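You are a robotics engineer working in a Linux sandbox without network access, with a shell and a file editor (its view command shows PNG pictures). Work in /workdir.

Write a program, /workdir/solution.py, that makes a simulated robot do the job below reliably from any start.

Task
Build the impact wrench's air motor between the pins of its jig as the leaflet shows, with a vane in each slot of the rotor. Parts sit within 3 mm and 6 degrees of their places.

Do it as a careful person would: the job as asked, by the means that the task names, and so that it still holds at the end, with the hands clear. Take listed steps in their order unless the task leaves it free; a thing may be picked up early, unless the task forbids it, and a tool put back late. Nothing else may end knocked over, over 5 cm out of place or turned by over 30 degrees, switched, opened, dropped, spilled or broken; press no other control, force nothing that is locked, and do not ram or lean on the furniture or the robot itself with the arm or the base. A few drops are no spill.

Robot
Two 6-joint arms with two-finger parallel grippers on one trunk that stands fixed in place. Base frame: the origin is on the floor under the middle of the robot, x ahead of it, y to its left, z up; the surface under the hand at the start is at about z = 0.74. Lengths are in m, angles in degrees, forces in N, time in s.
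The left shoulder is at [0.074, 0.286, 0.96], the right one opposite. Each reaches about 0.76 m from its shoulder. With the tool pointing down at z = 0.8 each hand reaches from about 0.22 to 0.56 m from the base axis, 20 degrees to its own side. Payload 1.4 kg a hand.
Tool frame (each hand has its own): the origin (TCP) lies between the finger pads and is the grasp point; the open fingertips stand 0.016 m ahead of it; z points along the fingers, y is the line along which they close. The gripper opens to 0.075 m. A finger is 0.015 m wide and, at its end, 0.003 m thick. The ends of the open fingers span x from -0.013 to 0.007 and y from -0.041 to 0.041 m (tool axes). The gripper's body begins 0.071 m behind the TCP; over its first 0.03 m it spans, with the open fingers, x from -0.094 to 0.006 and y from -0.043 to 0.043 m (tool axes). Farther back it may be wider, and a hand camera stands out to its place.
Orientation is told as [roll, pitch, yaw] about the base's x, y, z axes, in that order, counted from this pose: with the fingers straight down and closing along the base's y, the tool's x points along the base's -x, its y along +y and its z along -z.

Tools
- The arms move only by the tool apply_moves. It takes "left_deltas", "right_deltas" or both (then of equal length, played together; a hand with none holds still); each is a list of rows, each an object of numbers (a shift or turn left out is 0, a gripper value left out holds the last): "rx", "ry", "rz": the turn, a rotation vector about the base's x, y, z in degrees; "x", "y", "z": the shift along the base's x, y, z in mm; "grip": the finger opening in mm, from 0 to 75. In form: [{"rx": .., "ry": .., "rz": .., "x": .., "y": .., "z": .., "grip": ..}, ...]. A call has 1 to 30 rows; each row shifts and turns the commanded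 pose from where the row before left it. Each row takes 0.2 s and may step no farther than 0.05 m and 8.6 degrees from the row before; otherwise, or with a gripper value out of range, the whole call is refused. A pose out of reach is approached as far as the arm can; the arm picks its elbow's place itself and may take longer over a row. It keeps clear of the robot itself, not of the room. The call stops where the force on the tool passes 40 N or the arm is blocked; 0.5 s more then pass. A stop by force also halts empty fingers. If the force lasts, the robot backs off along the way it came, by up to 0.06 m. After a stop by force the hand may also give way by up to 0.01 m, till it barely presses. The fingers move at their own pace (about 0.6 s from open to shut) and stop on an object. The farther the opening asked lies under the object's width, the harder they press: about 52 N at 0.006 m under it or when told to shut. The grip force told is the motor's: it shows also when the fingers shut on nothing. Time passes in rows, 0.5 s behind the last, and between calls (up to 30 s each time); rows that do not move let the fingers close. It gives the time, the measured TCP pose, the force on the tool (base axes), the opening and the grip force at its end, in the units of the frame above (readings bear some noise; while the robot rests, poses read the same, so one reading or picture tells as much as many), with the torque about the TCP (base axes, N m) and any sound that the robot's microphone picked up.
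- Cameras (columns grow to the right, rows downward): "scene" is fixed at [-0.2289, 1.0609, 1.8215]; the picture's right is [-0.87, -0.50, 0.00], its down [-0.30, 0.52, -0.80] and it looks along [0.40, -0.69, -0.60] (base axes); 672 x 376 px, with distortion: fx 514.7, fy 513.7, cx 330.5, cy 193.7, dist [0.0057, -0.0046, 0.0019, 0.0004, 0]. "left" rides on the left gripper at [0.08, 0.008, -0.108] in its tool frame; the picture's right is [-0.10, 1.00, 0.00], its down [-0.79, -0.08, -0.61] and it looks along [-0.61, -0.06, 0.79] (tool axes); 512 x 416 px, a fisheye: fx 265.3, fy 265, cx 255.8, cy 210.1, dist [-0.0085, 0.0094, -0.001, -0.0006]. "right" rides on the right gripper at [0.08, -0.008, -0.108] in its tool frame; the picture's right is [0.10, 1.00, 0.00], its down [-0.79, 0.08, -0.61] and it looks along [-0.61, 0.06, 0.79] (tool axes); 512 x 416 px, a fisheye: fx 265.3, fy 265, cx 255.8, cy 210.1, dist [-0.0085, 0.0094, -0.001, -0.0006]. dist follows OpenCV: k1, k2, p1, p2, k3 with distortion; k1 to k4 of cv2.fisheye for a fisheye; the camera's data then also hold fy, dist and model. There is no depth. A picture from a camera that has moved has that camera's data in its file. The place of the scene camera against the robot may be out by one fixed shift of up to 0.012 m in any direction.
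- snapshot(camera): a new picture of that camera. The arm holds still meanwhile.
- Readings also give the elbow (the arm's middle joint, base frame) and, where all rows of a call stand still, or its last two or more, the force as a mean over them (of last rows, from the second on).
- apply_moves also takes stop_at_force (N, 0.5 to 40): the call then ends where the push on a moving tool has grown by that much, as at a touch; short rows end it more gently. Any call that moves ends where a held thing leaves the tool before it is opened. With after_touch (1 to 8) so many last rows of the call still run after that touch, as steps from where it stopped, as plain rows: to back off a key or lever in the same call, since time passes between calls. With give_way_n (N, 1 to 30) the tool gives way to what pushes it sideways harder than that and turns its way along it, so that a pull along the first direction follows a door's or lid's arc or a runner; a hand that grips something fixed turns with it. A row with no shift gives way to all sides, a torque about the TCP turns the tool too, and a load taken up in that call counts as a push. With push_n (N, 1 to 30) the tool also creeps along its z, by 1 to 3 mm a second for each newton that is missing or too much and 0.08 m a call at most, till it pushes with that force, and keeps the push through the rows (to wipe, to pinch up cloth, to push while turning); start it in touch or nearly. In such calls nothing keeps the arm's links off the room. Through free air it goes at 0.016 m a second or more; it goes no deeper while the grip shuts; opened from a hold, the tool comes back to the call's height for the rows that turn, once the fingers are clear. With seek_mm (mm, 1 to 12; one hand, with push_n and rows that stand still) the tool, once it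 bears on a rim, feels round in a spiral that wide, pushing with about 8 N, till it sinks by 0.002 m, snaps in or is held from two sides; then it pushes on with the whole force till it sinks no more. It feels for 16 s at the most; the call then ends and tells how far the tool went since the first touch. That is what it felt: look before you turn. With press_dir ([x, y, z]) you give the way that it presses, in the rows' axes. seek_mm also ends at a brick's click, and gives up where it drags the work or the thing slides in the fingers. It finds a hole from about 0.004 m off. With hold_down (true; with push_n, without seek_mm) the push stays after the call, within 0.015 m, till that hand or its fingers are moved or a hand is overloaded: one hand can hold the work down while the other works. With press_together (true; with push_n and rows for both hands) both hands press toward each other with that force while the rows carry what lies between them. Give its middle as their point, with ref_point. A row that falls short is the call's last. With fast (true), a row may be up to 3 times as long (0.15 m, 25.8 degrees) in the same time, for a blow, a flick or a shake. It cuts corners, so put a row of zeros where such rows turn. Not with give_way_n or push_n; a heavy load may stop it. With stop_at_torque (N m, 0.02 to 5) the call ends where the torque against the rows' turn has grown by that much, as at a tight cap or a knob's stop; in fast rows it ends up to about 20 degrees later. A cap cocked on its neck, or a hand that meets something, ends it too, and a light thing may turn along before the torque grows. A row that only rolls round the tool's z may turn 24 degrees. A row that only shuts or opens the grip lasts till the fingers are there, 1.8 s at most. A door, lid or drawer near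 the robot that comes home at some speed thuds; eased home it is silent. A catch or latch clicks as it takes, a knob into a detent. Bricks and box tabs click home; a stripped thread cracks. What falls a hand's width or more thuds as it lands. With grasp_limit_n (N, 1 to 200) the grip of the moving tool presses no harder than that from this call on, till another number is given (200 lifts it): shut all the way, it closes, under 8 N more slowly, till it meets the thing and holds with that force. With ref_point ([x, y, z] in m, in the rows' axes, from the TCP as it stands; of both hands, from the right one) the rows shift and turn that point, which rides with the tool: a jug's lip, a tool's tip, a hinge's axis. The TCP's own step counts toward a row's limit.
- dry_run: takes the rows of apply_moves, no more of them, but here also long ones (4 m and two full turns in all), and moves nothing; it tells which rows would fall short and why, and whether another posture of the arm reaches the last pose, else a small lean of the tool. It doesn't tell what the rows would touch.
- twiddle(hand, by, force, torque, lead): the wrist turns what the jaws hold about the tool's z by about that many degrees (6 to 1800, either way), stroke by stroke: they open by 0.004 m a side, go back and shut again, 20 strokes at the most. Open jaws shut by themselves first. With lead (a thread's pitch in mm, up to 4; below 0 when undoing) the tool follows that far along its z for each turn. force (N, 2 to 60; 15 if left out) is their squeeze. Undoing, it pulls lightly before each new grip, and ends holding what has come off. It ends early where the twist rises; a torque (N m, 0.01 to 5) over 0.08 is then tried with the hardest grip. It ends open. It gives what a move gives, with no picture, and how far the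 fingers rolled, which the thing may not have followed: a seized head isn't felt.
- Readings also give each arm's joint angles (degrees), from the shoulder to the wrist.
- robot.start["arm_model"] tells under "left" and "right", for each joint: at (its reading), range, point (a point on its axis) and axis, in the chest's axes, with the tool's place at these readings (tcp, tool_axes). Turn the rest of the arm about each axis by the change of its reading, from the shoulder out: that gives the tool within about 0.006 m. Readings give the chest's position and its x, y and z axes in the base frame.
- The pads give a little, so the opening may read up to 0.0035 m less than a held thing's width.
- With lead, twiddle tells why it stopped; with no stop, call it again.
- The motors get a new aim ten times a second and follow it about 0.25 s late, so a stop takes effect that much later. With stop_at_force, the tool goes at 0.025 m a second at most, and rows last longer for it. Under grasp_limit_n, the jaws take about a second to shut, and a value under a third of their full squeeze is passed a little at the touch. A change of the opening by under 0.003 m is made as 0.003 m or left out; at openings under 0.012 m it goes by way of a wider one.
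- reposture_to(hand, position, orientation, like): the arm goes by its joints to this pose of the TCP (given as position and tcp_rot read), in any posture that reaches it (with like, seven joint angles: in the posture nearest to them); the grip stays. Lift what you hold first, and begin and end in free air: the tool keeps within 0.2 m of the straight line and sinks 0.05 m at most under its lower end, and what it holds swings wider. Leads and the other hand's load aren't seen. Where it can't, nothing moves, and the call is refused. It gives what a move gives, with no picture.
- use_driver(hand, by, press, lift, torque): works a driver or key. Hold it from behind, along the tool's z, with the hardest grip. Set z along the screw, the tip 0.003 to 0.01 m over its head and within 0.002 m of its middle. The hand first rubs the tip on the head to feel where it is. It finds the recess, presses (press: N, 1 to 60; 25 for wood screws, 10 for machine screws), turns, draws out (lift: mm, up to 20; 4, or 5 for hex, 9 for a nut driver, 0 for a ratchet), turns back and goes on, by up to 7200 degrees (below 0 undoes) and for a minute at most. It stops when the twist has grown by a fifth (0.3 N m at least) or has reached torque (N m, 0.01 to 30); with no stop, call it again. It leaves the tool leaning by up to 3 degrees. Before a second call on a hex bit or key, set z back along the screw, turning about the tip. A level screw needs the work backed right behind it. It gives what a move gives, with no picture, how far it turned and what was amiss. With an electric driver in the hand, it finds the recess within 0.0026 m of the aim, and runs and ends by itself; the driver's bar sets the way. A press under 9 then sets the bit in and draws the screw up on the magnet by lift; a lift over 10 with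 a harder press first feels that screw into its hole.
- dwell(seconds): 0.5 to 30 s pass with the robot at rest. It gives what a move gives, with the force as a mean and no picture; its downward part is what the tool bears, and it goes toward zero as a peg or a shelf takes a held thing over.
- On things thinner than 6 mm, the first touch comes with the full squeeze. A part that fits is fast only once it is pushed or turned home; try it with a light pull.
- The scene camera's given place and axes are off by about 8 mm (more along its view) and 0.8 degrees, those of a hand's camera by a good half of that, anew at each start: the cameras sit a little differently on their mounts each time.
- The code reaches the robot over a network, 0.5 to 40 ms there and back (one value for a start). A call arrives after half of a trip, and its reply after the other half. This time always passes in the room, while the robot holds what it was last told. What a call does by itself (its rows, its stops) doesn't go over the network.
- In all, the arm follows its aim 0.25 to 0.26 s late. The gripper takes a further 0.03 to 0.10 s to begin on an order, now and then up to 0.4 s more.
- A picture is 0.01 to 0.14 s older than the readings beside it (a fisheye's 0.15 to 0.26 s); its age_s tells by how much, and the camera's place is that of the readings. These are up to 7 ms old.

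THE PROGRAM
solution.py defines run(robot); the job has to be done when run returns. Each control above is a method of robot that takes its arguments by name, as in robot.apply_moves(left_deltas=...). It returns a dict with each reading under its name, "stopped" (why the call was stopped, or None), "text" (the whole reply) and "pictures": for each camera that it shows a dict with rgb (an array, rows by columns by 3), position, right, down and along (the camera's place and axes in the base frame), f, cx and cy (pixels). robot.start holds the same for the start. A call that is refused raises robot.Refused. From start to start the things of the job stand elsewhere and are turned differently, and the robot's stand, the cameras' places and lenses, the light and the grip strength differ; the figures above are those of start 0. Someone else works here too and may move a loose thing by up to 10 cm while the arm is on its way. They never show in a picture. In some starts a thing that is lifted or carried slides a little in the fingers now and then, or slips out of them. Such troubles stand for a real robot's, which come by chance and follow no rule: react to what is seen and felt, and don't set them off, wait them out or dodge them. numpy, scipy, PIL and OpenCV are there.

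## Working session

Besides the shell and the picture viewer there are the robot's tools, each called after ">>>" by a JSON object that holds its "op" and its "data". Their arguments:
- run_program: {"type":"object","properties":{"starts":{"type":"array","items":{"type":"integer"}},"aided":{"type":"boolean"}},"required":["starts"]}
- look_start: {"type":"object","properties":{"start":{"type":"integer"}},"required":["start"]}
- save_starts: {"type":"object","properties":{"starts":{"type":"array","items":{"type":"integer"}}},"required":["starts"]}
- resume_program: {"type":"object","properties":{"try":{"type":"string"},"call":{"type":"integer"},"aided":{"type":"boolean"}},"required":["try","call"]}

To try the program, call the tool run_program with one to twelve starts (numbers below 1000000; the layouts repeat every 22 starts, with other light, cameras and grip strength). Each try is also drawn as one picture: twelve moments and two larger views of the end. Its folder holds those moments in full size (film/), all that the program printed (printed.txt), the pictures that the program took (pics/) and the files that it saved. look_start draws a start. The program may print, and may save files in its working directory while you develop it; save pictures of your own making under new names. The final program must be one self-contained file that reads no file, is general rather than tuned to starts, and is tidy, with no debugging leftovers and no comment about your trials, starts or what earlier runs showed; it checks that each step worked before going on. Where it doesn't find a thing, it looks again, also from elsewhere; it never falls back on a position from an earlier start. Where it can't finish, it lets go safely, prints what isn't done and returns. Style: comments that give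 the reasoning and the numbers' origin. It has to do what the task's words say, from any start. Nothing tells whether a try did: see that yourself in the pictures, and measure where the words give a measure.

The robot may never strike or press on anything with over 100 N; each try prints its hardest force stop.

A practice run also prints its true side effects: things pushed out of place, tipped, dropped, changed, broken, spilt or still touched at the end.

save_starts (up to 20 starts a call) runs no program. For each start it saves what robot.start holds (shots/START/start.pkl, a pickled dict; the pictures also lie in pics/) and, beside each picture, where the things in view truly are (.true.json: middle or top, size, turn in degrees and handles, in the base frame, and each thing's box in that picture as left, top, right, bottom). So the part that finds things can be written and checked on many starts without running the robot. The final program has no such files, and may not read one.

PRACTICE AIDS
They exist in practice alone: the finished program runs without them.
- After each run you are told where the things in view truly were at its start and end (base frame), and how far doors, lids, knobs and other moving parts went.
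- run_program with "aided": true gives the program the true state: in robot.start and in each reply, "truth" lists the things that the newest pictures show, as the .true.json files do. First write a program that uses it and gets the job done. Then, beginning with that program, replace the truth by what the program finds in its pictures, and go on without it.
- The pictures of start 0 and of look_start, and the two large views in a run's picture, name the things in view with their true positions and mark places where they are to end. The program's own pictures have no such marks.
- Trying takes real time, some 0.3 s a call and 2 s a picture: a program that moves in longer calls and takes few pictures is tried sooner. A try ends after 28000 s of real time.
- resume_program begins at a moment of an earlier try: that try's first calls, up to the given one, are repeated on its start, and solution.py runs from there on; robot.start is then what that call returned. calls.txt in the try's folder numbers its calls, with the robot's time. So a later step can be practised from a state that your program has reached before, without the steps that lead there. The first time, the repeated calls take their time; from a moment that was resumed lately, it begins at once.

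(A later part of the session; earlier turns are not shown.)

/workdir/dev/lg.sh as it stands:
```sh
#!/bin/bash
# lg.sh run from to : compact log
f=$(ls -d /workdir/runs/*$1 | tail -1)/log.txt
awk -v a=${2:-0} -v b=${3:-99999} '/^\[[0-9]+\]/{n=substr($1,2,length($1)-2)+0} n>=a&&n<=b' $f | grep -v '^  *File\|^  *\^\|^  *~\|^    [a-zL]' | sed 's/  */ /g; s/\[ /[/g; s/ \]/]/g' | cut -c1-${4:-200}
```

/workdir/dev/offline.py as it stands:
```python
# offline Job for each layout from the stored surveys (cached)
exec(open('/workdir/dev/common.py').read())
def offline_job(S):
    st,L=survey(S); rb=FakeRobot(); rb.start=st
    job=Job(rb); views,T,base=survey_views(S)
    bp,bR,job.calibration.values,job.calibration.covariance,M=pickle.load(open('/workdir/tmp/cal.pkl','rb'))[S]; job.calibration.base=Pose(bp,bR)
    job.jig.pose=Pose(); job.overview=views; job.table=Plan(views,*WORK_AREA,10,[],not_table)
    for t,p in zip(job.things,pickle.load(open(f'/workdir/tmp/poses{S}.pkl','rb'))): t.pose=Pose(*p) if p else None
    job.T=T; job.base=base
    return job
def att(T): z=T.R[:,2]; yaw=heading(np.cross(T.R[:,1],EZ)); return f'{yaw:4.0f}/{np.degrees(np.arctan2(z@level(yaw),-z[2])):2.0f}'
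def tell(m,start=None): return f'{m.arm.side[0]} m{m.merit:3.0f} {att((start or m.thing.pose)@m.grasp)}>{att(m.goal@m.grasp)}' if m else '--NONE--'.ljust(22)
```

```bash
cd /workdir && cat src/90_job* dev/hooks.py dev/ed.py dev/ck.py
```

```text
# ---------------------------------------------------------------- the job

LEAFLET_SLOT = 30.0  # the heading of a slot in the leaflet's pictures
VANE_DEPTH = 15.0  # deeper, the fingers would meet the rotor's shaft; the vane slides the rest of the way
SLOTS = range(0, 360, 60)  # the slots' headings in the rotor's frame


def room_in_slot(way):
    """How much play a vane has between the hub and the cylinder's wall, in a slot with this heading."""
    return Cylinder.BORE + Cylinder.BORE_AT[1] * np.cos(np.radians(way)) - Rotor.SLOT_R - 2 * Vane.HALF_X


def in_slot(way, play, depth, flip=0):
    """A vane's pose in the rotor's frame, `play` mm off the hub."""
    return upright((Rotor.SLOT_R + Vane.HALF_X + play) * level(way) + EZ * (Rotor.HEIGHT - depth), way + flip)


class Job(Handling):
    def __init__(self, robot):
        super().__init__(robot)
        self.stack = [self.black, self.cylinder, self.rotor, self.bronze]  # in the leaflet's order
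        self.empty = list(SLOTS)
        self.move = None  # the latest one
        self.in_doubt = True

    def missing(self):
        """What is left to do, in order."""
        names = [part.shape.NAME for part in self.stack if part.holder is not self.jig]
        return names[:-1] + ["vane"] * len(self.empty) + names[-1:]

    def step(self):
        if self.in_doubt:
            self.take_stock()
            return
        part = next(part for part in self.stack if part.holder is not self.jig)
        if part is self.rotor:
            self.fit_rotor()
        elif part is not self.bronze:
            self.fit_ring(part)
        elif self.empty:
            self.fit_vane()
        elif abs(wrap(self.rotor.pose.yaw - LEAFLET_SLOT, 60)) > 3.5:
            self.turn_rotor(wrap(LEAFLET_SLOT - self.rotor.pose.yaw, 60))
        else:
            self.fit_ring(part)

    def take_stock(self):
        """Finds out afresh what is in the jig and where the rest is."""
        if self.move:
            self.move.arm.failed_at.append(self.move.arm.goal)
        self.free_hands()
        if self.move:
            thing = self.move.thing
            if thing in self.stack:
                thing.holder, views = None, []
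                while len(views) < 2 and not thing.holder:
                    views.append(self.inspect(np.zeros(3), views))
                    self.see_seated(views[-1], thing)
            if self.rotor.holder and not self.bronze.holder:
                self.check_slots(SLOTS, [])
        self.survey()
        self.vanes = [vane for vane in self.vanes if vane.pose]
        self.in_doubt = False

    def free_hands(self):
        """A rotor that was being turned stays in the jig; anything else goes to a free place on the table."""
        move = self.move
        if move:
            self.picture(move.arm)
        if move and move.arm.held:
            if move.thing.holder:
                return self.let_go(move)
            spots = self.free_spots(35, move.thing.pose.p, 1)
            self.set_down(move, on_table(move.thing.shape, Pose(spots[0], move.thing.pose.R)))

    def take(self, move, name):
        if not move:
            raise Trouble(f"no hand can bring the {name} to its place")
        self.move = move
        self.pick(move)

    def fetch(self, part, grasps_at, goals):
        """Takes up a part for one of these goals; where no single move will do, it is first set down anew."""
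        for _ in range(3):
            move = self.plan(part, grasps_at(part.pose), goals)
            if move:
                break
            lies = part.pose.tilt > 20
            flat = turn_onto(part.pose.R[:, 2], unit(part.pose.R[:, 2] * [1, 1, 0]) if lies else EZ) @ part.pose.R
            middle = EZ * part.shape.HEIGHT / 2
            spots = self.free_spots(42, -EX * 130, 10) if lies else [part.pose.p] + self.free_spots(42, part.pose.p, 2)
            stops = [on_table(part.shape, Pose(spot, turn(EZ * yaw) @ flat) @ Pose(-middle))
                     for spot in spots for yaw in range(0, 360, 15 if lies else 45)]
            grasps = body_grasps(part.pose) if lies else grasps_at(part.pose)
            stopover = stops and self.plan_stopover(part, grasps, stops, grasps_at(stops[0]), goals)
            self.take(stopover, part.shape.NAME)
            self.set_down(stopover, stopover.goal)
            if not self.see(self.look(stopover.arm), part, 8):
                raise Trouble(f"the {part.shape.NAME} didn't stay where it was put")
        self.take(move, part.shape.NAME)
        return move

    def put_in(self, move, base, above, stages):
        """Carries the held thing to a pose above its place, and takes it through the stages of going in."""
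        for tries_left in (2, 1, 0):
            try:
                self.travel(move.arm, base.pose @ above @ move.thing.grip.inv())
                self.look(move.arm)
                for stage, *arguments in stages:
                    stage(move.arm, base, *arguments)
                return
            except Trouble:
                if not (tries_left and move.arm.held):
                    raise

    def leave(self, move):
        self.let_go(move)
        move.thing.pose = move.goal
        if not self.see_seated(self.look(move.arm), move.thing, 15):
            raise Trouble(f"the {move.thing.shape.NAME} is not to be seen at its place")

    def fit_ring(self, ring):
        # The leaflet has the cylinder's thick wall on the label's side.
        goals = [upright(ring.seat, yaw) for yaw in range(-90, 270, ring.shape.SYMMETRY)]
        move = self.fetch(ring, lambda pose: ring_grasps(ring.shape), goals)
        rim = Pose(EZ * Jig.PIN_TOP, move.goal.R)
        self.put_in(move, self.jig, rim.moved(EZ * 12), [(self.enter, rim, (0.6, 0.6), twist, spiral), (self.seat, move.goal)])
        self.leave(move)

    def fit_rotor(self):
        """Its body goes into the middle of the bore, then its stub into the black plate."""
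        move = self.fetch(self.rotor, shaft_grasps, [upright(self.rotor.seat, yaw) for yaw in range(0, 360, 10)])
        rim = move.goal.moved(EX * Cylinder.BORE_AT[1] + EZ * Cylinder.HEIGHT)
        self.put_in(move, self.jig, rim.moved(EZ * 12),
                    [(self.enter, rim, (1, 1), spiral), (self.seat, rim.moved(-EZ * 20)),
                     (self.enter, move.goal.moved(EZ * Rotor.STUB), (0.5, 0.5), spiral), (self.seat, move.goal)])
        self.leave(move)

    def turn_rotor(self, angle):
        rotor = self.rotor
        move = self.plan(rotor, shaft_grasps(rotor.pose), [rotor.pose.moved(by=EZ * angle)])
        if not move:
            raise Trouble("no hand can turn the rotor")
        self.move = move
        self.close_on(move)
        start = move.arm.goal @ rotor.grip
        move.arm.move(*(start.moved(by=EZ * step) @ rotor.grip.inv() for step in np.linspace(0, angle, 2 + int(abs(angle) / 4))))
        self.leave(move)

    def plan_vane(self, vane, ways):
        """Into a slot with one of these headings in the room; the more play it has there, the better."""
        goals = [Pose(self.rotor.pose.p) @ in_slot(way, 0.5, VANE_DEPTH, flip) for way in ways for flip in (0, 180)]
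        worths = np.repeat([3 * min(room_in_slot(way), 5) - 0.05 * abs(wrap(way - LEAFLET_SLOT, 60)) for way in ways], 2)
        move = self.plan(vane, vane_grasps(), goals, worths)
        if not move:
            self.vanes.append(self.vanes.pop(0))
            raise Trouble("no hand can bring the vane to a slot")
        return move

    def fit_vane(self):
        """The bore leaves a vane room only away from the thick wall, so an empty slot is first turned there."""
        if not self.vanes:
            raise Trouble("a vane is not to be found")
        rotor, vane = self.rotor, self.vanes[0]
        way = heading(self.plan_vane(vane, range(0, 360, 10)).goal.p - rotor.pose.p)
        slot = min(self.empty, key=lambda slot: abs(wrap(way - rotor.pose.yaw - slot)))
        if abs(wrap(way - rotor.pose.yaw - slot)) > 6:
            self.turn_rotor(wrap(way - rotor.pose.yaw - slot))
        way = rotor.pose.yaw + slot
        move = self.plan_vane(vane, [way])
        self.take(move, "vane")
        flip = 180 * round(wrap(move.goal.yaw - way) / 180)
        rim = in_slot(slot, room_in_slot(way) / 2, 0, flip)
        self.put_in(move, rotor, rim.moved(EZ * 25), [(self.enter, rim, (1, 0.3), zigzag), (self.seat, in_slot(slot, 0.5, VANE_DEPTH, flip))])
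        self.let_go(move)
        self.vanes.remove(vane)
        self.check_slots([slot], [self.look(move.arm)])
        if slot in self.empty:
            raise Trouble("the vane is not to be seen in its slot")

    def check_slots(self, slots, views):
        """Notes which of these slots are empty. The shaft hides one of them from each side."""
        unseen, rotor = set(slots), self.rotor
        for k in range(4):
            if k == len(views):
                views.append(self.inspect(rotor.seat, views))
            if not self.see(views[k], rotor):
                continue
            for slot in sorted(unseen):
                filled = shows_filled(views[k], rotor.pose @ upright((0, 0, 0), slot), self.known())
                if filled is not None:
                    unseen.remove(slot)
                    self.empty = [other for other in self.empty if other != slot] + [slot] * (not filled)
            if not unseen:
                return
        raise Trouble("the rotor's slots are not to be seen")


def run(robot):
    job, troubles = Job(robot), []
    while job.missing() and troubles.count(len(job.missing())) < 8:
        try:
            job.step()
        except Trouble as trouble:
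            print(f"{trouble}; looking again")
            troubles.append(len(job.missing()))
            job.in_doubt = True
    job.free_hands()
    for arm in job.arms:
        arm.park()
    print("not done: " + ", ".join(job.missing()) if job.missing() else "the air motor is built")

# ---- development hooks (not part of the final program)
import pickle, time, traceback, builtins, os, glob
np.set_printoptions(precision=1,suppress=True,linewidth=170)
_log=open('log.txt','w'); _n=[0]; _t0=time.process_time(); _calls=[0]
def L(*a):
    builtins.print(f'[{_calls[0]}]',*a,file=_log,flush=True)
_print=print
def print(*a): L('PRINT',*a); _print(_calls[0],*a)
_names={'black end plate':'black','motor cylinder':'cyl','slotted rotor':'rotor','bronze end plate':'bronze','fibre vane':'vane','vane rack':'rack'}
TRUTH={}
class Spy:
    def __init__(s,r): s.r=r; s.start=r.start; s.Refused=r.Refused; s.truth=None
    def __getattr__(s,n):
        f=getattr(s.r,n)
        def g(**k):
            _calls[0]+=1; o=f(**k)
            for l in o.get('text','').split('\n'):
                if 'short' in l or 'reach' in l: L('TEXT',l[:200])
            if o.get('stopped') or 'sound' in o.get('text','').lower() or 'hear' in o.get('text','').lower(): L('STOP/SOUND',n,o.get('stopped'),[l for l in o['text'].split('\n') if 'sound' in l.lower() or 'hear' in l.lower()])
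            if n=='snapshot':
                s.pic=o['pictures'][k['camera']]; s.picn=_calls[0]; t=o.get('truth')
                if t: TRUTH[s.picn]=[(_names[x['name']],*np.round(1000*np.array(x['centre'])).astype(int).tolist(),int(x['yaw']),int(x['tilt'])) for x in (t['things'] if isinstance(t,dict) else t) if x['name'] in _names]
            return o
        return g
VIEWS={}
def P(p): return f'{p.p} y{p.yaw:.1f} t{p.tilt:.1f}' if p else 'None'
_look=Bench.look
def look(self,arm,*a):
    v=_look(self,arm,*a)
    v.n=self.robot.picn; VIEWS[v.n]=state(self,arm,v.tool); v.rec=VIEWS[v.n]
    L('look',arm.side,'A' if v.anchored else '-','tool',v.tool.p,'corr',v.tool.minus(self.calibration.true(arm,arm.reading)),'lag',arm.reading.minus(arm.aim)[:3],'open %.1f'%arm.opening,'F',arm.force,('held '+P(v.tool@arm.held.grip)) if arm.held else '')
    return v
def things_of(b): return [(type(t.shape).__name__,(t.pose.p,t.pose.R) if t.pose else None,(t.grip.p,t.grip.R) if t.grip else None) for t in b.things]
def state(b,arm,tool):
    return dict(pic=b.robot.pic,side=arm.side,tool=(tool.p,tool.R),mount=(arm.mount.p,arm.mount.R),opening=arm.opening,things=things_of(b))
Bench.look=look
def seeing(name):
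    f=getattr(Bench,name)
    def see(self,view,thing,*a,**k):
        before=thing.pose; ok=f(self,view,thing,*a,**k)
        if thing is self.jig or name=='see' and thing.holder is self.jig: return ok
        if thing.holder is self.rack:
            if not ok: L('  see vane False')
            return ok
        L(' ',name,thing.shape.NAME,ok,'%.2f/%d'%(_last[0].score,_last[0].count),P(thing.pose if ok else _last[0].pose),'moved',thing.pose.minus(before) if before and ok else '')
        if hasattr(view,'rec'): view.rec['things']=things_of(self)
        return ok
    setattr(Bench,name,see)
seeing('see'); seeing('see_seated')
_last=[None]; _locate=locate
def locate(*a,**k):
    _last[0]=_locate(*a,**k); return _last[0]
_find=Bench.find
def find(self,thing,*a):
    ok=_find(self,thing,*a); L('find',thing.shape.NAME,ok,P(thing.pose) if ok else '','cpu %.0f'%(time.process_time()-_t0))
    if thing is self.leaflet or not ok:
        for k,v in enumerate(self.overview): VIEWS[10000*self.surveys+k]=dict(pic=v.pic,side='',tool=(v.tool.p,v.tool.R),mount=((v.tool.inv()@v.pose).p,(v.tool.inv()@v.pose).R),opening=75,things=things_of(self))
    return ok
Bench.find=find
_vi=View.__init__
def vi(self,pic): _vi(self,pic); self.pic=pic
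View.__init__=vi
_mg=Bench.measure_grip
def mg(self,view,thing,others):
    before=thing.grip; _mg(self,view,thing,others)
    f=fit(view,thing.shape,thing.grip,play_in_grip(thing),others,(1.2,)); L('  grip %.2f/%d'%(f.score,f.count),thing.grip.minus(before))
Bench.measure_grip=mg
_sf=shows_filled
def shows_filled(view,pose,known):
    r=_sf(view,pose,known); L('  slot %.0f'%pose.yaw,r); return r
_plan=Handling.plan
def plan(self,thing,*a,**k):
    t=time.process_time(); m=_plan(self,thing,*a,**k)
    def att(T): z=T.R[:,2]; yaw=heading(np.cross(T.R[:,1],EZ)); return f'yaw {yaw:.0f} lean {np.degrees(np.arctan2(z@level(yaw),-z[2])):.0f}'
    if m: L('plan',thing.shape.NAME,m.arm.side,'merit %.0f'%m.merit,'pick',att(thing.pose@m.grasp),'set',att(m.goal@m.grasp),'goal',P(m.goal),'%.1fs'%(time.process_time()-t))
    else: L('plan',thing.shape.NAME,'none %.1fs'%(time.process_time()-t))
    return m
Handling.plan=plan
def traced(cls,name):
    f=getattr(cls,name)
    def g(self,*a,**k):
        L('>>',name,*[P(x) if isinstance(x,Pose) else x for x in a if isinstance(x,(Pose,int,float))])
        try: r=f(self,*a,**k)
        except Trouble as e: L('<< TROUBLE',name,e); raise
        if isinstance(r,float): L('<<',name,'%.1f'%r)
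        return r
    setattr(cls,name,g)
for _m in ('align','lower','let_go','close_on','set_down','enter','seat'): traced(Handling,_m)
_miss=Handling.miss
def miss(self,*a,**k):
    m=_miss(self,*a,**k); L('  miss',m); return m
Handling.miss=miss
# checkpoints: tmp/resume.txt names one to go on from
class _Pk(pickle.Pickler):
    def persistent_id(s,o):
        if isinstance(o,type) and globals().get(o.__name__) is o and o.__module__==Pose.__module__: return o.__name__
        if isinstance(o,Spy): return '@robot'
        if isinstance(o,View): return '@view'
class _Un(pickle.Unpickler):
    def persistent_load(s,i): return s.robot if i=='@robot' else None if i=='@view' else globals()[i]
_step=Job.step
def step(self):
    with open(f'ck{_calls[0]}.pkl','wb') as f: _Pk(f).dump(self.__dict__)
    L('STEP',self.missing()[:1],len(self.missing()),'doubt' if self.in_doubt else ''); _step(self)
Job.step=step
_ji=Job.__init__
def ji(self,robot):
    if robot.start['time_s']>0.5:
        f=open('/workdir/tmp/resume.txt').read().strip(); u=_Un(open(f,'rb')); u.robot=robot; self.__dict__.update(u.load()); _calls[0]=int(os.path.basename(f)[2:-4])
    else: _ji(self,robot)
Job.__init__=ji
_run=run
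def run(robot):
    try: _run(Spy(robot))
    except BaseException:
        L(traceback.format_exc()); _print(traceback.format_exc()[-600:])
    finally:
        L('cpu %.0f'%(time.process_time()-_t0)); pickle.dump(VIEWS,open('views.pkl','wb')); pickle.dump(TRUTH,open('truth.pkl','wb'))
def sub(p,a,b):
    import glob
    p=glob.glob(f'/workdir/src/{p}*')[0] if '/' not in p else p
    s=open(p).read(); assert s.count(a)==1,(p,a,s.count(a)); open(p,'w').write(s.replace(a,b))
def cut(p,a,b,new):
    import glob
    p=glob.glob(f'/workdir/src/{p}*')[0] if '/' not in p else p
    s=open(p).read(); assert s.count(a)==1,(p,a,s.count(a)); i=s.index(a); j=s.index(b,i+len(a)) if b else len(s); open(p,'w').write(s[:i]+new+s[j:])
# load a checkpoint into an offline Job whose robot follows its aims exactly
exec(open('/workdir/dev/common.py').read())
class _Un(pickle.Unpickler):
    def persistent_load(s,i): return None if i[0]=='@' else globals()[i]
def checkpoint(run,n):
    job=Job.__new__(Job); job.__dict__.update(_Un(open(glob.glob(f'/workdir/runs/*{run}/ck{n}.pkl')[-1],'rb')).load()); return job
def att(T): z=T.R[:,2]; yaw=heading(np.cross(T.R[:,1],EZ)); return f'{yaw:4.0f}/{np.degrees(np.arctan2(z@level(yaw),-z[2])):2.0f}'
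def dry(job,show=True):
    def follow(self,aims,pace,turning=6):
        for a in aims:
            if show: print(self.side[0],a.p.round(),att(a),self.chain.inverse(a.p,a.R).round())
        self.aim=self.reading=aims[-1]
    Arm.follow=follow
```

```bash
cd /workdir && cat dev/l.sh && cat dev/stat.py | head -40 && cat tmp/p1.py && ls runs | tail -15 && ls runs/026_start212/ | head -50
```

```text
#!/bin/bash
# l.sh run from to : terser log
/workdir/dev/lg.sh $1 $2 $3 | sed 's/corr.*lag/lag/; s/ F \[[^]]*\]//; s/moved.*//; s/ look right/ R/; s/ look left/ L/; s/tool //; s/ t0\.[0-9]//g' | cut -c1-${4:-130}
# stat.py prefix : per-run digest of troubles, slides, stops
import sys,glob,re,numpy as np,pickle,os
num=lambda s:[float(x) for x in re.findall(r'-?\d+\.?\d*',s)]
for d in sorted(glob.glob(f'/workdir/runs/{sys.argv[1]}*/')):
    if not os.path.exists(d+'log.txt'): continue
    Ls=open(d+'log.txt').read().split('\n'); ev=[]; first=True; low=[]; lowsee=[]; al=[]; lag=0; name=''
    for l in Ls:
        m=re.match(r'\[(\d+)\] +(.*)',l)
        if not m:
            if 'Error' in l: ev.append(l[:80])
            continue
        n,t=int(m[1]),m[2]
        if t.startswith('plan'): name=t.split()[1]
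        if '>> close_on' in t: first=True
        if t.startswith('grip'):
            v=num(t); g=np.array(v[2:])
            if (np.abs(g[:3]).max()>(3.5 if first else 1.8) or np.abs(g[3:]).max()>(5 if first else 3.5)): ev.append(f'{n}:{name} slid{"1" if first else ""} {g.round().astype(int).tolist()}'.replace(', ',' '))
            if v[0]<.4 and (first or v[1]>80): ev.append(f'{n}:{name} gripscore {v[0]}/{v[1]:.0f}')
            first=False
        if t.startswith('<< lower') and num(t)[0]>3.5: low.append(n)
        if t.startswith('see') and 'True' in t:
            s=float(re.search(r'True (\S+)/',t)[1])
            if s<.5: lowsee.append(f'{n}:{s}')
        if t.startswith('look'):
            g=np.abs(num(t.split('lag')[1].split('open')[0])); lag=max(lag,g[:2].max())
        if t.startswith('STOP') or t.startswith('PRINT') : ev.append(f'{n}:'+t.replace('PRINT ','').replace('; looking again','')[:110])
        if '<< TROUBLE enter' in t or '<< TROUBLE seat' in t: ev.append(f'{n}:(in) '+t[17:60])
    S=int(d.split('start')[-1][:-1])
    print(f'{S} L{S%22} lag {lag:.0f} cpu {Ls[-2].split()[-1][:4]} high@{low} lowsee {" ".join(lowsee)}\n   ',' | '.join(ev[:int(sys.argv[2]) if len(sys.argv)>2 else 14]))
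exec(open('/workdir/dev/offline.py').read())
import time
F={7:((90,-147,22),62,-1),14:((65,-152,17),90,-3),17:((78,-153,19),79,-6),18:((43,-150,17),90,-33)}
for S in range(44+int(sys.argv[1]),66,2):
    j=offline_job(S); out=[]; t0=time.process_time(); lay=S%22
    def take(m,name): out.append(tell(m)+('' if not m or np.linalg.norm(m.goal.p[:2])<1 else f'@{m.goal.p[:2].round()}'))
    def set_down(m,p):
        if m: m.thing.pose=p
        else: raise Trouble('none')
    j.take=take; j.set_down=set_down; j.look=lambda a:None; j.see=lambda *a:True
    if lay in F: mid,tilt,way=F[lay]; j.rotor.pose=Pose(mid,turn(EZ*way)@turn(EY*tilt)@turn(EZ*17))@Pose(-EZ*20)
    for part in j.stack:
        goals=[upright(part.seat,y) for y in (range(0,360,10) if part is j.rotor else range(-90,270,part.shape.SYMMETRY))]
        if part is j.bronze:
            ms=[j.plan_vane(j.vanes[k],range(0,360,30)) for k in (0,5)]; out.append('V '+tell(min(ms,key=lambda m:m.merit))); j.vanes=[]
        if not part.pose: out.append('nopose')
        else:
            try: j.fetch(part,shaft_grasps if part is j.rotor else lambda p:ring_grasps(part.shape),goals)
            except (Trouble,AttributeError) as e: out.append('FAIL')
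        part.pose=upright(part.seat,-90); part.holder=j.jig
    import re
    print(lay,'%3.0f %3.0f'%tuple(j.base.inv().p[:2]),re.sub(' +',' ','|'.join(out)),flush=True)
024_start146
025_start146
026_start198
026_start200
026_start202
026_start203
026_start204
026_start205
026_start206
026_start208
026_start209
026_start210
026_start211
026_start212
027_start212
calls.txt
ck0.pkl
ck111.pkl
ck182.pkl
ck193.pkl
ck196.pkl
ck199.pkl
ck202.pkl
ck253.pkl
ck311.pkl
ck35.pkl
ck380.pkl
ck444.pkl
ck515.pkl
ck577.pkl
ck614.pkl
ck656.pkl
ck695.pkl
ck734.pkl
ck74.pkl
ck776.pkl
ck816.pkl
ck855.pkl
film
film.png
log.txt
pics
printed.txt
solution.py
truth.pkl
views.pkl
```

```bash
cd /workdir && grep -n "STOP\|TEXT\|PRINT" runs/026_start212/log.txt | cut -c1-220 | head -30; cat tmp/x1.py; dev/l.sh 026_start212 180 204 150 | head -60
```

```text
146:[182] PRINT the jig is not to be seen; looking again
152:[192] TEXT left hand out of reach, approached as far as the arm can: row 17 (row 17: the arm can't take that pose from this posture; short by 0.01 m and 5.0 degrees)
153:[193] STOP/SOUND apply_moves stopped in row 8 (left hand): the force on the tool passed its limit at 40 N (the readings are from after the stop); the commanded pose is now the measured one []
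154:[193] PRINT the left arm was stopped (stopped in row 8 (left hand): the force on the tool passed its limit at 40 N (the readings are from after the stop); the commanded pose is now the measured one); looking again
156:[194] STOP/SOUND dwell stopped (left hand): the force on the tool passed its limit at 40 N (the readings are from after the stop); the commanded pose is now the measured one []
157:[196] TEXT left hand out of reach, approached as far as the arm can: row 1 (row 1: joint 3 at its end (1 is at the shoulder); short by 0.01 m and 0.0 degrees)
158:[196] STOP/SOUND apply_moves stopped in row 2 (left hand): the force on the tool passed its limit at 40 N (the readings are from after the stop); the commanded pose is now the measured one []
159:[196] PRINT the left arm was stopped (stopped in row 2 (left hand): the force on the tool passed its limit at 40 N (the readings are from after the stop); the commanded pose is now the measured one); looking again
161:[199] STOP/SOUND apply_moves stopped in row 3 (left hand): the force on the tool passed its limit at 40 N (the readings are from after the stop); the commanded pose is now the measured one []
162:[199] PRINT the left arm was stopped (stopped in row 3 (left hand): the force on the tool passed its limit at 40 N (the readings are from after the stop); the commanded pose is now the measured one); looking again
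164:[202] STOP/SOUND apply_moves stopped in row 3 (left hand): the force on the tool passed its limit at 40 N (the readings are from after the stop); the commanded pose is now the measured one []
165:[202] PRINT the left arm was stopped (stopped in row 3 (left hand): the force on the tool passed its limit at 40 N (the readings are from after the stop); the commanded pose is now the measured one); looking again
497:[577] PRINT no hand can turn the rotor; looking again
515:[614] PRINT no hand can turn the rotor; looking again
528:[645] TEXT right hand out of reach, approached as far as the arm can: row 8 (row 8: joint 4 at its end (1 is at the shoulder); short by 0.011 m and 0.0 degrees)
529:[646] TEXT right hand out of reach, approached as far as the arm can: row 2 (row 2: joint 4 at its end (1 is at the shoulder); short by 0.008 m and 1.0 degrees)
530:[647] TEXT right hand out of reach, approached as far as the arm can: row 1 (row 1: joint 4 at its end (1 is at the shoulder); short by 0.01 m and 1.0 degrees)
531:[651] TEXT right hand out of reach, approached as far as the arm can: row 1 (row 1: joint 4 at its end (1 is at the shoulder); short by 0.003 m and 0.0 degrees)
537:[656] PRINT no hand can turn the rotor; looking again
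555:[695] PRINT no hand can turn the rotor; looking again
573:[734] PRINT no hand can turn the rotor; looking again
586:[765] TEXT right hand out of reach, approached as far as the arm can: row 8 (row 8: joint 4 at its end (1 is at the shoulder); short by 0.015 m and 0.0 degrees)
587:[766] TEXT right hand out of reach, approached as far as the arm can: row 1 (row 1: joint 4 at its end (1 is at the shoulder); short by 0.006 m and 0.0 degrees)
588:[767] TEXT right hand out of reach, approached as far as the arm can: row 1 (row 1: joint 4 at its end (1 is at the shoulder); short by 0.006 m and 0.0 degrees)
594:[776] PRINT no hand can turn the rotor; looking again
612:[816] PRINT no hand can turn the rotor; looking again
630:[855] PRINT no hand can turn the rotor; looking again
631:[858] PRINT not done: vane, vane, bronze end plate
_play=Arm.play
def play(self,rows):
    if _calls[0]<191: return _play(self,rows)
    r=self.robot.r.dry_run(left_deltas=rows[:30]); print(r['text'][-300:])
    for row in rows:
        o=self.robot.apply_moves(left_deltas=[row]); self.take_readings(o)
        print([l[-90:] for l in o['text'].split('\n') if 'short' in l],np.round(o['left_joint angles']),self.chain.inverse(self.reading.p,self.reading.R).round(),self.reading.p.round(),self.force.round())
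    raise SystemExit
Arm.play=play
[182] grip 0.79/186 [0. -0. 0. 0.1 0.1 0.1]
[182] L - [-2. 0.9 128.6] lag [0.1 0.6 -0.1] open 9.4 held [2.7 -0.3 71.1] y19.7
[182] << TROUBLE align the jig is not to be seen
[182] << TROUBLE enter the jig is not to be seen
[182] PRINT the jig is not to be seen; looking again
[182] STEP ['rotor'] 8 doubt
[184] >> set_down [-66. 86. 18.7] y107.0 t91.0
[188] grip 0.75/159 [-0.6 0.1 1.1 -0.7 0.3 -0.7]
[188] L A [-49.1 140.4 33.9] lag [-0.3 0. -1.6] open 9.4 held [-66.7 85.3 28.7] y107.6 t91.2
[189] >> let_go
[192] TEXT left hand out of reach, approached as far as the arm can: row 17 (row 17: the arm can't take that pose from this posture; short by 0.01 m a
[193] STOP/SOUND apply_moves stopped in row 8 (left hand): the force on the passed its limit at 40 N (the readings are from after the stop); the comma
[193] PRINT the left arm was stopped (stopped in row 8 (left hand): the force on the passed its limit at 40 N (the readings are from after the stop); 
[193] STEP ['rotor'] 8 doubt
[194] STOP/SOUND dwell stopped (left hand): the force on the passed its limit at 40 N (the readings are from after the stop); the commanded pose is no
[196] TEXT left hand out of reach, approached as far as the arm can: row 1 (row 1: joint 3 at its end (1 is at the shoulder); short by 0.01 m and 0.0 
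[196] STOP/SOUND apply_moves stopped in row 2 (left hand): the force on the passed its limit at 40 N (the readings are from after the stop); the comma
[196] PRINT the left arm was stopped (stopped in row 2 (left hand): the force on the passed its limit at 40 N (the readings are from after the stop); 
[196] STEP ['rotor'] 8 doubt
[199] STOP/SOUND apply_moves stopped in row 3 (left hand): the force on the passed its limit at 40 N (the readings are from after the stop); the comma
[199] PRINT the left arm was stopped (stopped in row 3 (left hand): the force on the passed its limit at 40 N (the readings are from after the stop); 
[199] STEP ['rotor'] 8 doubt
[202] STOP/SOUND apply_moves stopped in row 3 (left hand): the force on the passed its limit at 40 N (the readings are from after the stop); the comma
[202] PRINT the left arm was stopped (stopped in row 3 (left hand): the force on the passed its limit at 40 N (the readings are from after the stop); 
[202] STEP ['rotor'] 8 doubt
```

```bash
cd /workdir && cat runs/027_start212/printed.txt | cut -c1-200 | head -50; sed -n '/^19[0-4]/p' runs/026_start212/calls.txt | cut -c1-260
```

```text
191 left hand would fall short: row 21 (row 21: the arm can't take that pose from this posture; short by 0.01 m and 4.0 degrees; another posture of the arm reaches the last pose)
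192 [] [ 2. 72.  0. 46. 79. 49. 68.] [ -3.  71.  47.  79. -49. -68.] [501. 141. 821.] [-7. -1.  0.]
193 [] [ 3. 70.  0. 45. 82. 49. 68.] [ -3.  70.  45.  83. -49. -68.] [502. 140. 844.] [ 4.  1. -1.]
194 [] [ 3. 68.  0. 43. 86. 49. 68.] [ -3.  68.  43.  86. -49. -68.] [502. 140. 866.] [-5. -1.  0.]
195 [] [ 4. 69.  0. 39. 87. 51. 65.] [ -4.  69.  39.  87. -51. -65.] [504. 134. 869.] [-9.  0.  1.]
196 [] [ 5. 70.  0. 34. 88. 53. 63.] [ -5.  70.  35.  88. -53. -63.] [506. 128. 869.] [-9. -0.  1.]
197 [] [ 7. 71.  0. 32. 88. 55. 60.] [ -7.  71.  32.  87. -55. -60.] [507. 120. 868.] [ 7. -0. -1.]
198 [] [ 8. 72.  0. 29. 88. 57. 57.] [ -8.  72.  29.  88. -57. -57.] [507. 114. 866.] [-6. -0.  0.]
199 [] [ 9. 72.  0. 28. 87. 59. 54.] [ -9.  71.  28.  87. -59. -54.] [508. 109. 868.] [ 6. -1. -1.]
200 [] [10. 72.  0. 26. 87. 61. 51.] [-10.  72.  26.  87. -61. -51.] [508. 106. 866.] [-6.  1. -0.]
201 [] [12. 73.  0. 22. 88. 64. 49.] [-12.  73.  22.  88. -63. -49.] [509. 100. 867.] [-0.  1.  1.]
202 [] [13. 70.  0. 27. 84. 66. 46.] [-13.  70.  27.  84. -66. -46.] [509.  95. 864.] [ 5. -2. -2.]
203 [] [14. 72.  0. 23. 85. 67. 43.] [-14.  71.  24.  85. -67. -43.] [510.  90. 866.] [-2.  0.  1.]
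204 [] [16. 73.  0. 19. 86. 70. 41.] [-16.  73.  19.  86. -70. -41.] [514.  84. 867.] [-4.  1.  1.]
205 [] [17. 74.  0. 17. 84. 72. 38.] [-17.  73.  17.  84. -72. -38.] [519.  76. 867.] [-2.  0.  1.]
206 [] [19. 71.  0. 22. 81. 74. 35.] [-19.  70.  23.  80. -74. -35.] [517.  70. 864.] [-5.  2.  0.]
207 [] [20. 72.  0. 19. 81. 76. 33.] [-20.  71.  20.  80. -76. -33.] [522.  65. 865.] [-1.  1.  0.]
208 [] [21. 73.  0. 16. 80. 78. 30.] [-21.  72.  18.  78. -78. -30.] [528.  57. 866.] [-2.  1.  1.]
209 [] [23. 74.  0. 16. 79. 80. 28.] [-23.  73.  18.  78. -80. -28.] [527.  51. 861.] [ 2. -1. -3.]
210 [] [24. 73.  0. 15. 76. 82. 25.] [-24.  72.  17.  75. -82. -25.] [536.  42. 865.] [-2.  1.  2.]
211 [] [26. 74.  0. 15. 75. 84. 22.] [-26.  73.  16.  75. -84. -22.] [537.  36. 860.] [ 0. -1. -1.]
212 [" (row 1: the arm can't take that pose from this posture; short by 0.011 m and 5.0 degrees)"] [26. 74.  0. 15. 75. 84. 22.] [-26.  73.  17.  74. -84. -22.] [536.  36. 860.] [ 1. -1. -1.]
213 [] [27. 69.  0. 24. 69. 87. 20.] [-27.  69.  25.  69. -87. -20.] [537.  31. 858.] [-0.  0. -1.]
214 [] [28. 68.  0. 27. 65. 89. 17.] [-28.  67.  27.  65. -89. -17.] [542.  23. 861.] [-4.  2. -1.]
215 [] [30. 66.  0. 32. 61. 91. 14.] [-30.  66.  31.  61. -91. -14.] [544.  16. 859.] [-4.  2. -1.]
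216 [] [31. 64.  0. 36. 57. 93. 12.] [-31.  64.  36.  57. -93. -12.] [546.  10. 859.] [-7.  4. -2.]
217 [] [31. 64.  0. 36. 57. 93. 12.] [-31.  63.  36.  56. -93. -12.] [547.  10. 860.] [-1.  1. -1.]
^^^^^^^^^^^^^^^^^
  File "solution.py", line 1358, in inspect
    self.travel(self.arms[side], Pose(p[choice], R[choice]))
    ~~~~~~~~~~~^^^^^^^^^^^^^^^^^^^^^^^^^^^^^^^^^^^^^^^^^^^^^
  File "solution.py", line 1181, in travel
    arm.travel(pose)
    ~~~~~~~~~~^^^^^^
  File "solution.py", line 971, in travel
    self.follow(across + [self.aim_for(pose)], pace=30, turning=8)
    ~~~~~~~~~~~^^^^^^^^^^^^^^^^^^^^^^^^^^^^^^^^^^^^^^^^^^^^^^^^^^^
  File "solution.py", line 924, in follow
    self.play(rows)
    ~~~~~~~~~^^^^^^
  File "solution.py", line 1837, in play
    raise SystemExit
SystemExit

190 299.9 s apply_moves
191 301.5 s apply_moves
192 305.6 s apply_moves
193 307.8 s apply_moves
194 308.4 s dwell
```

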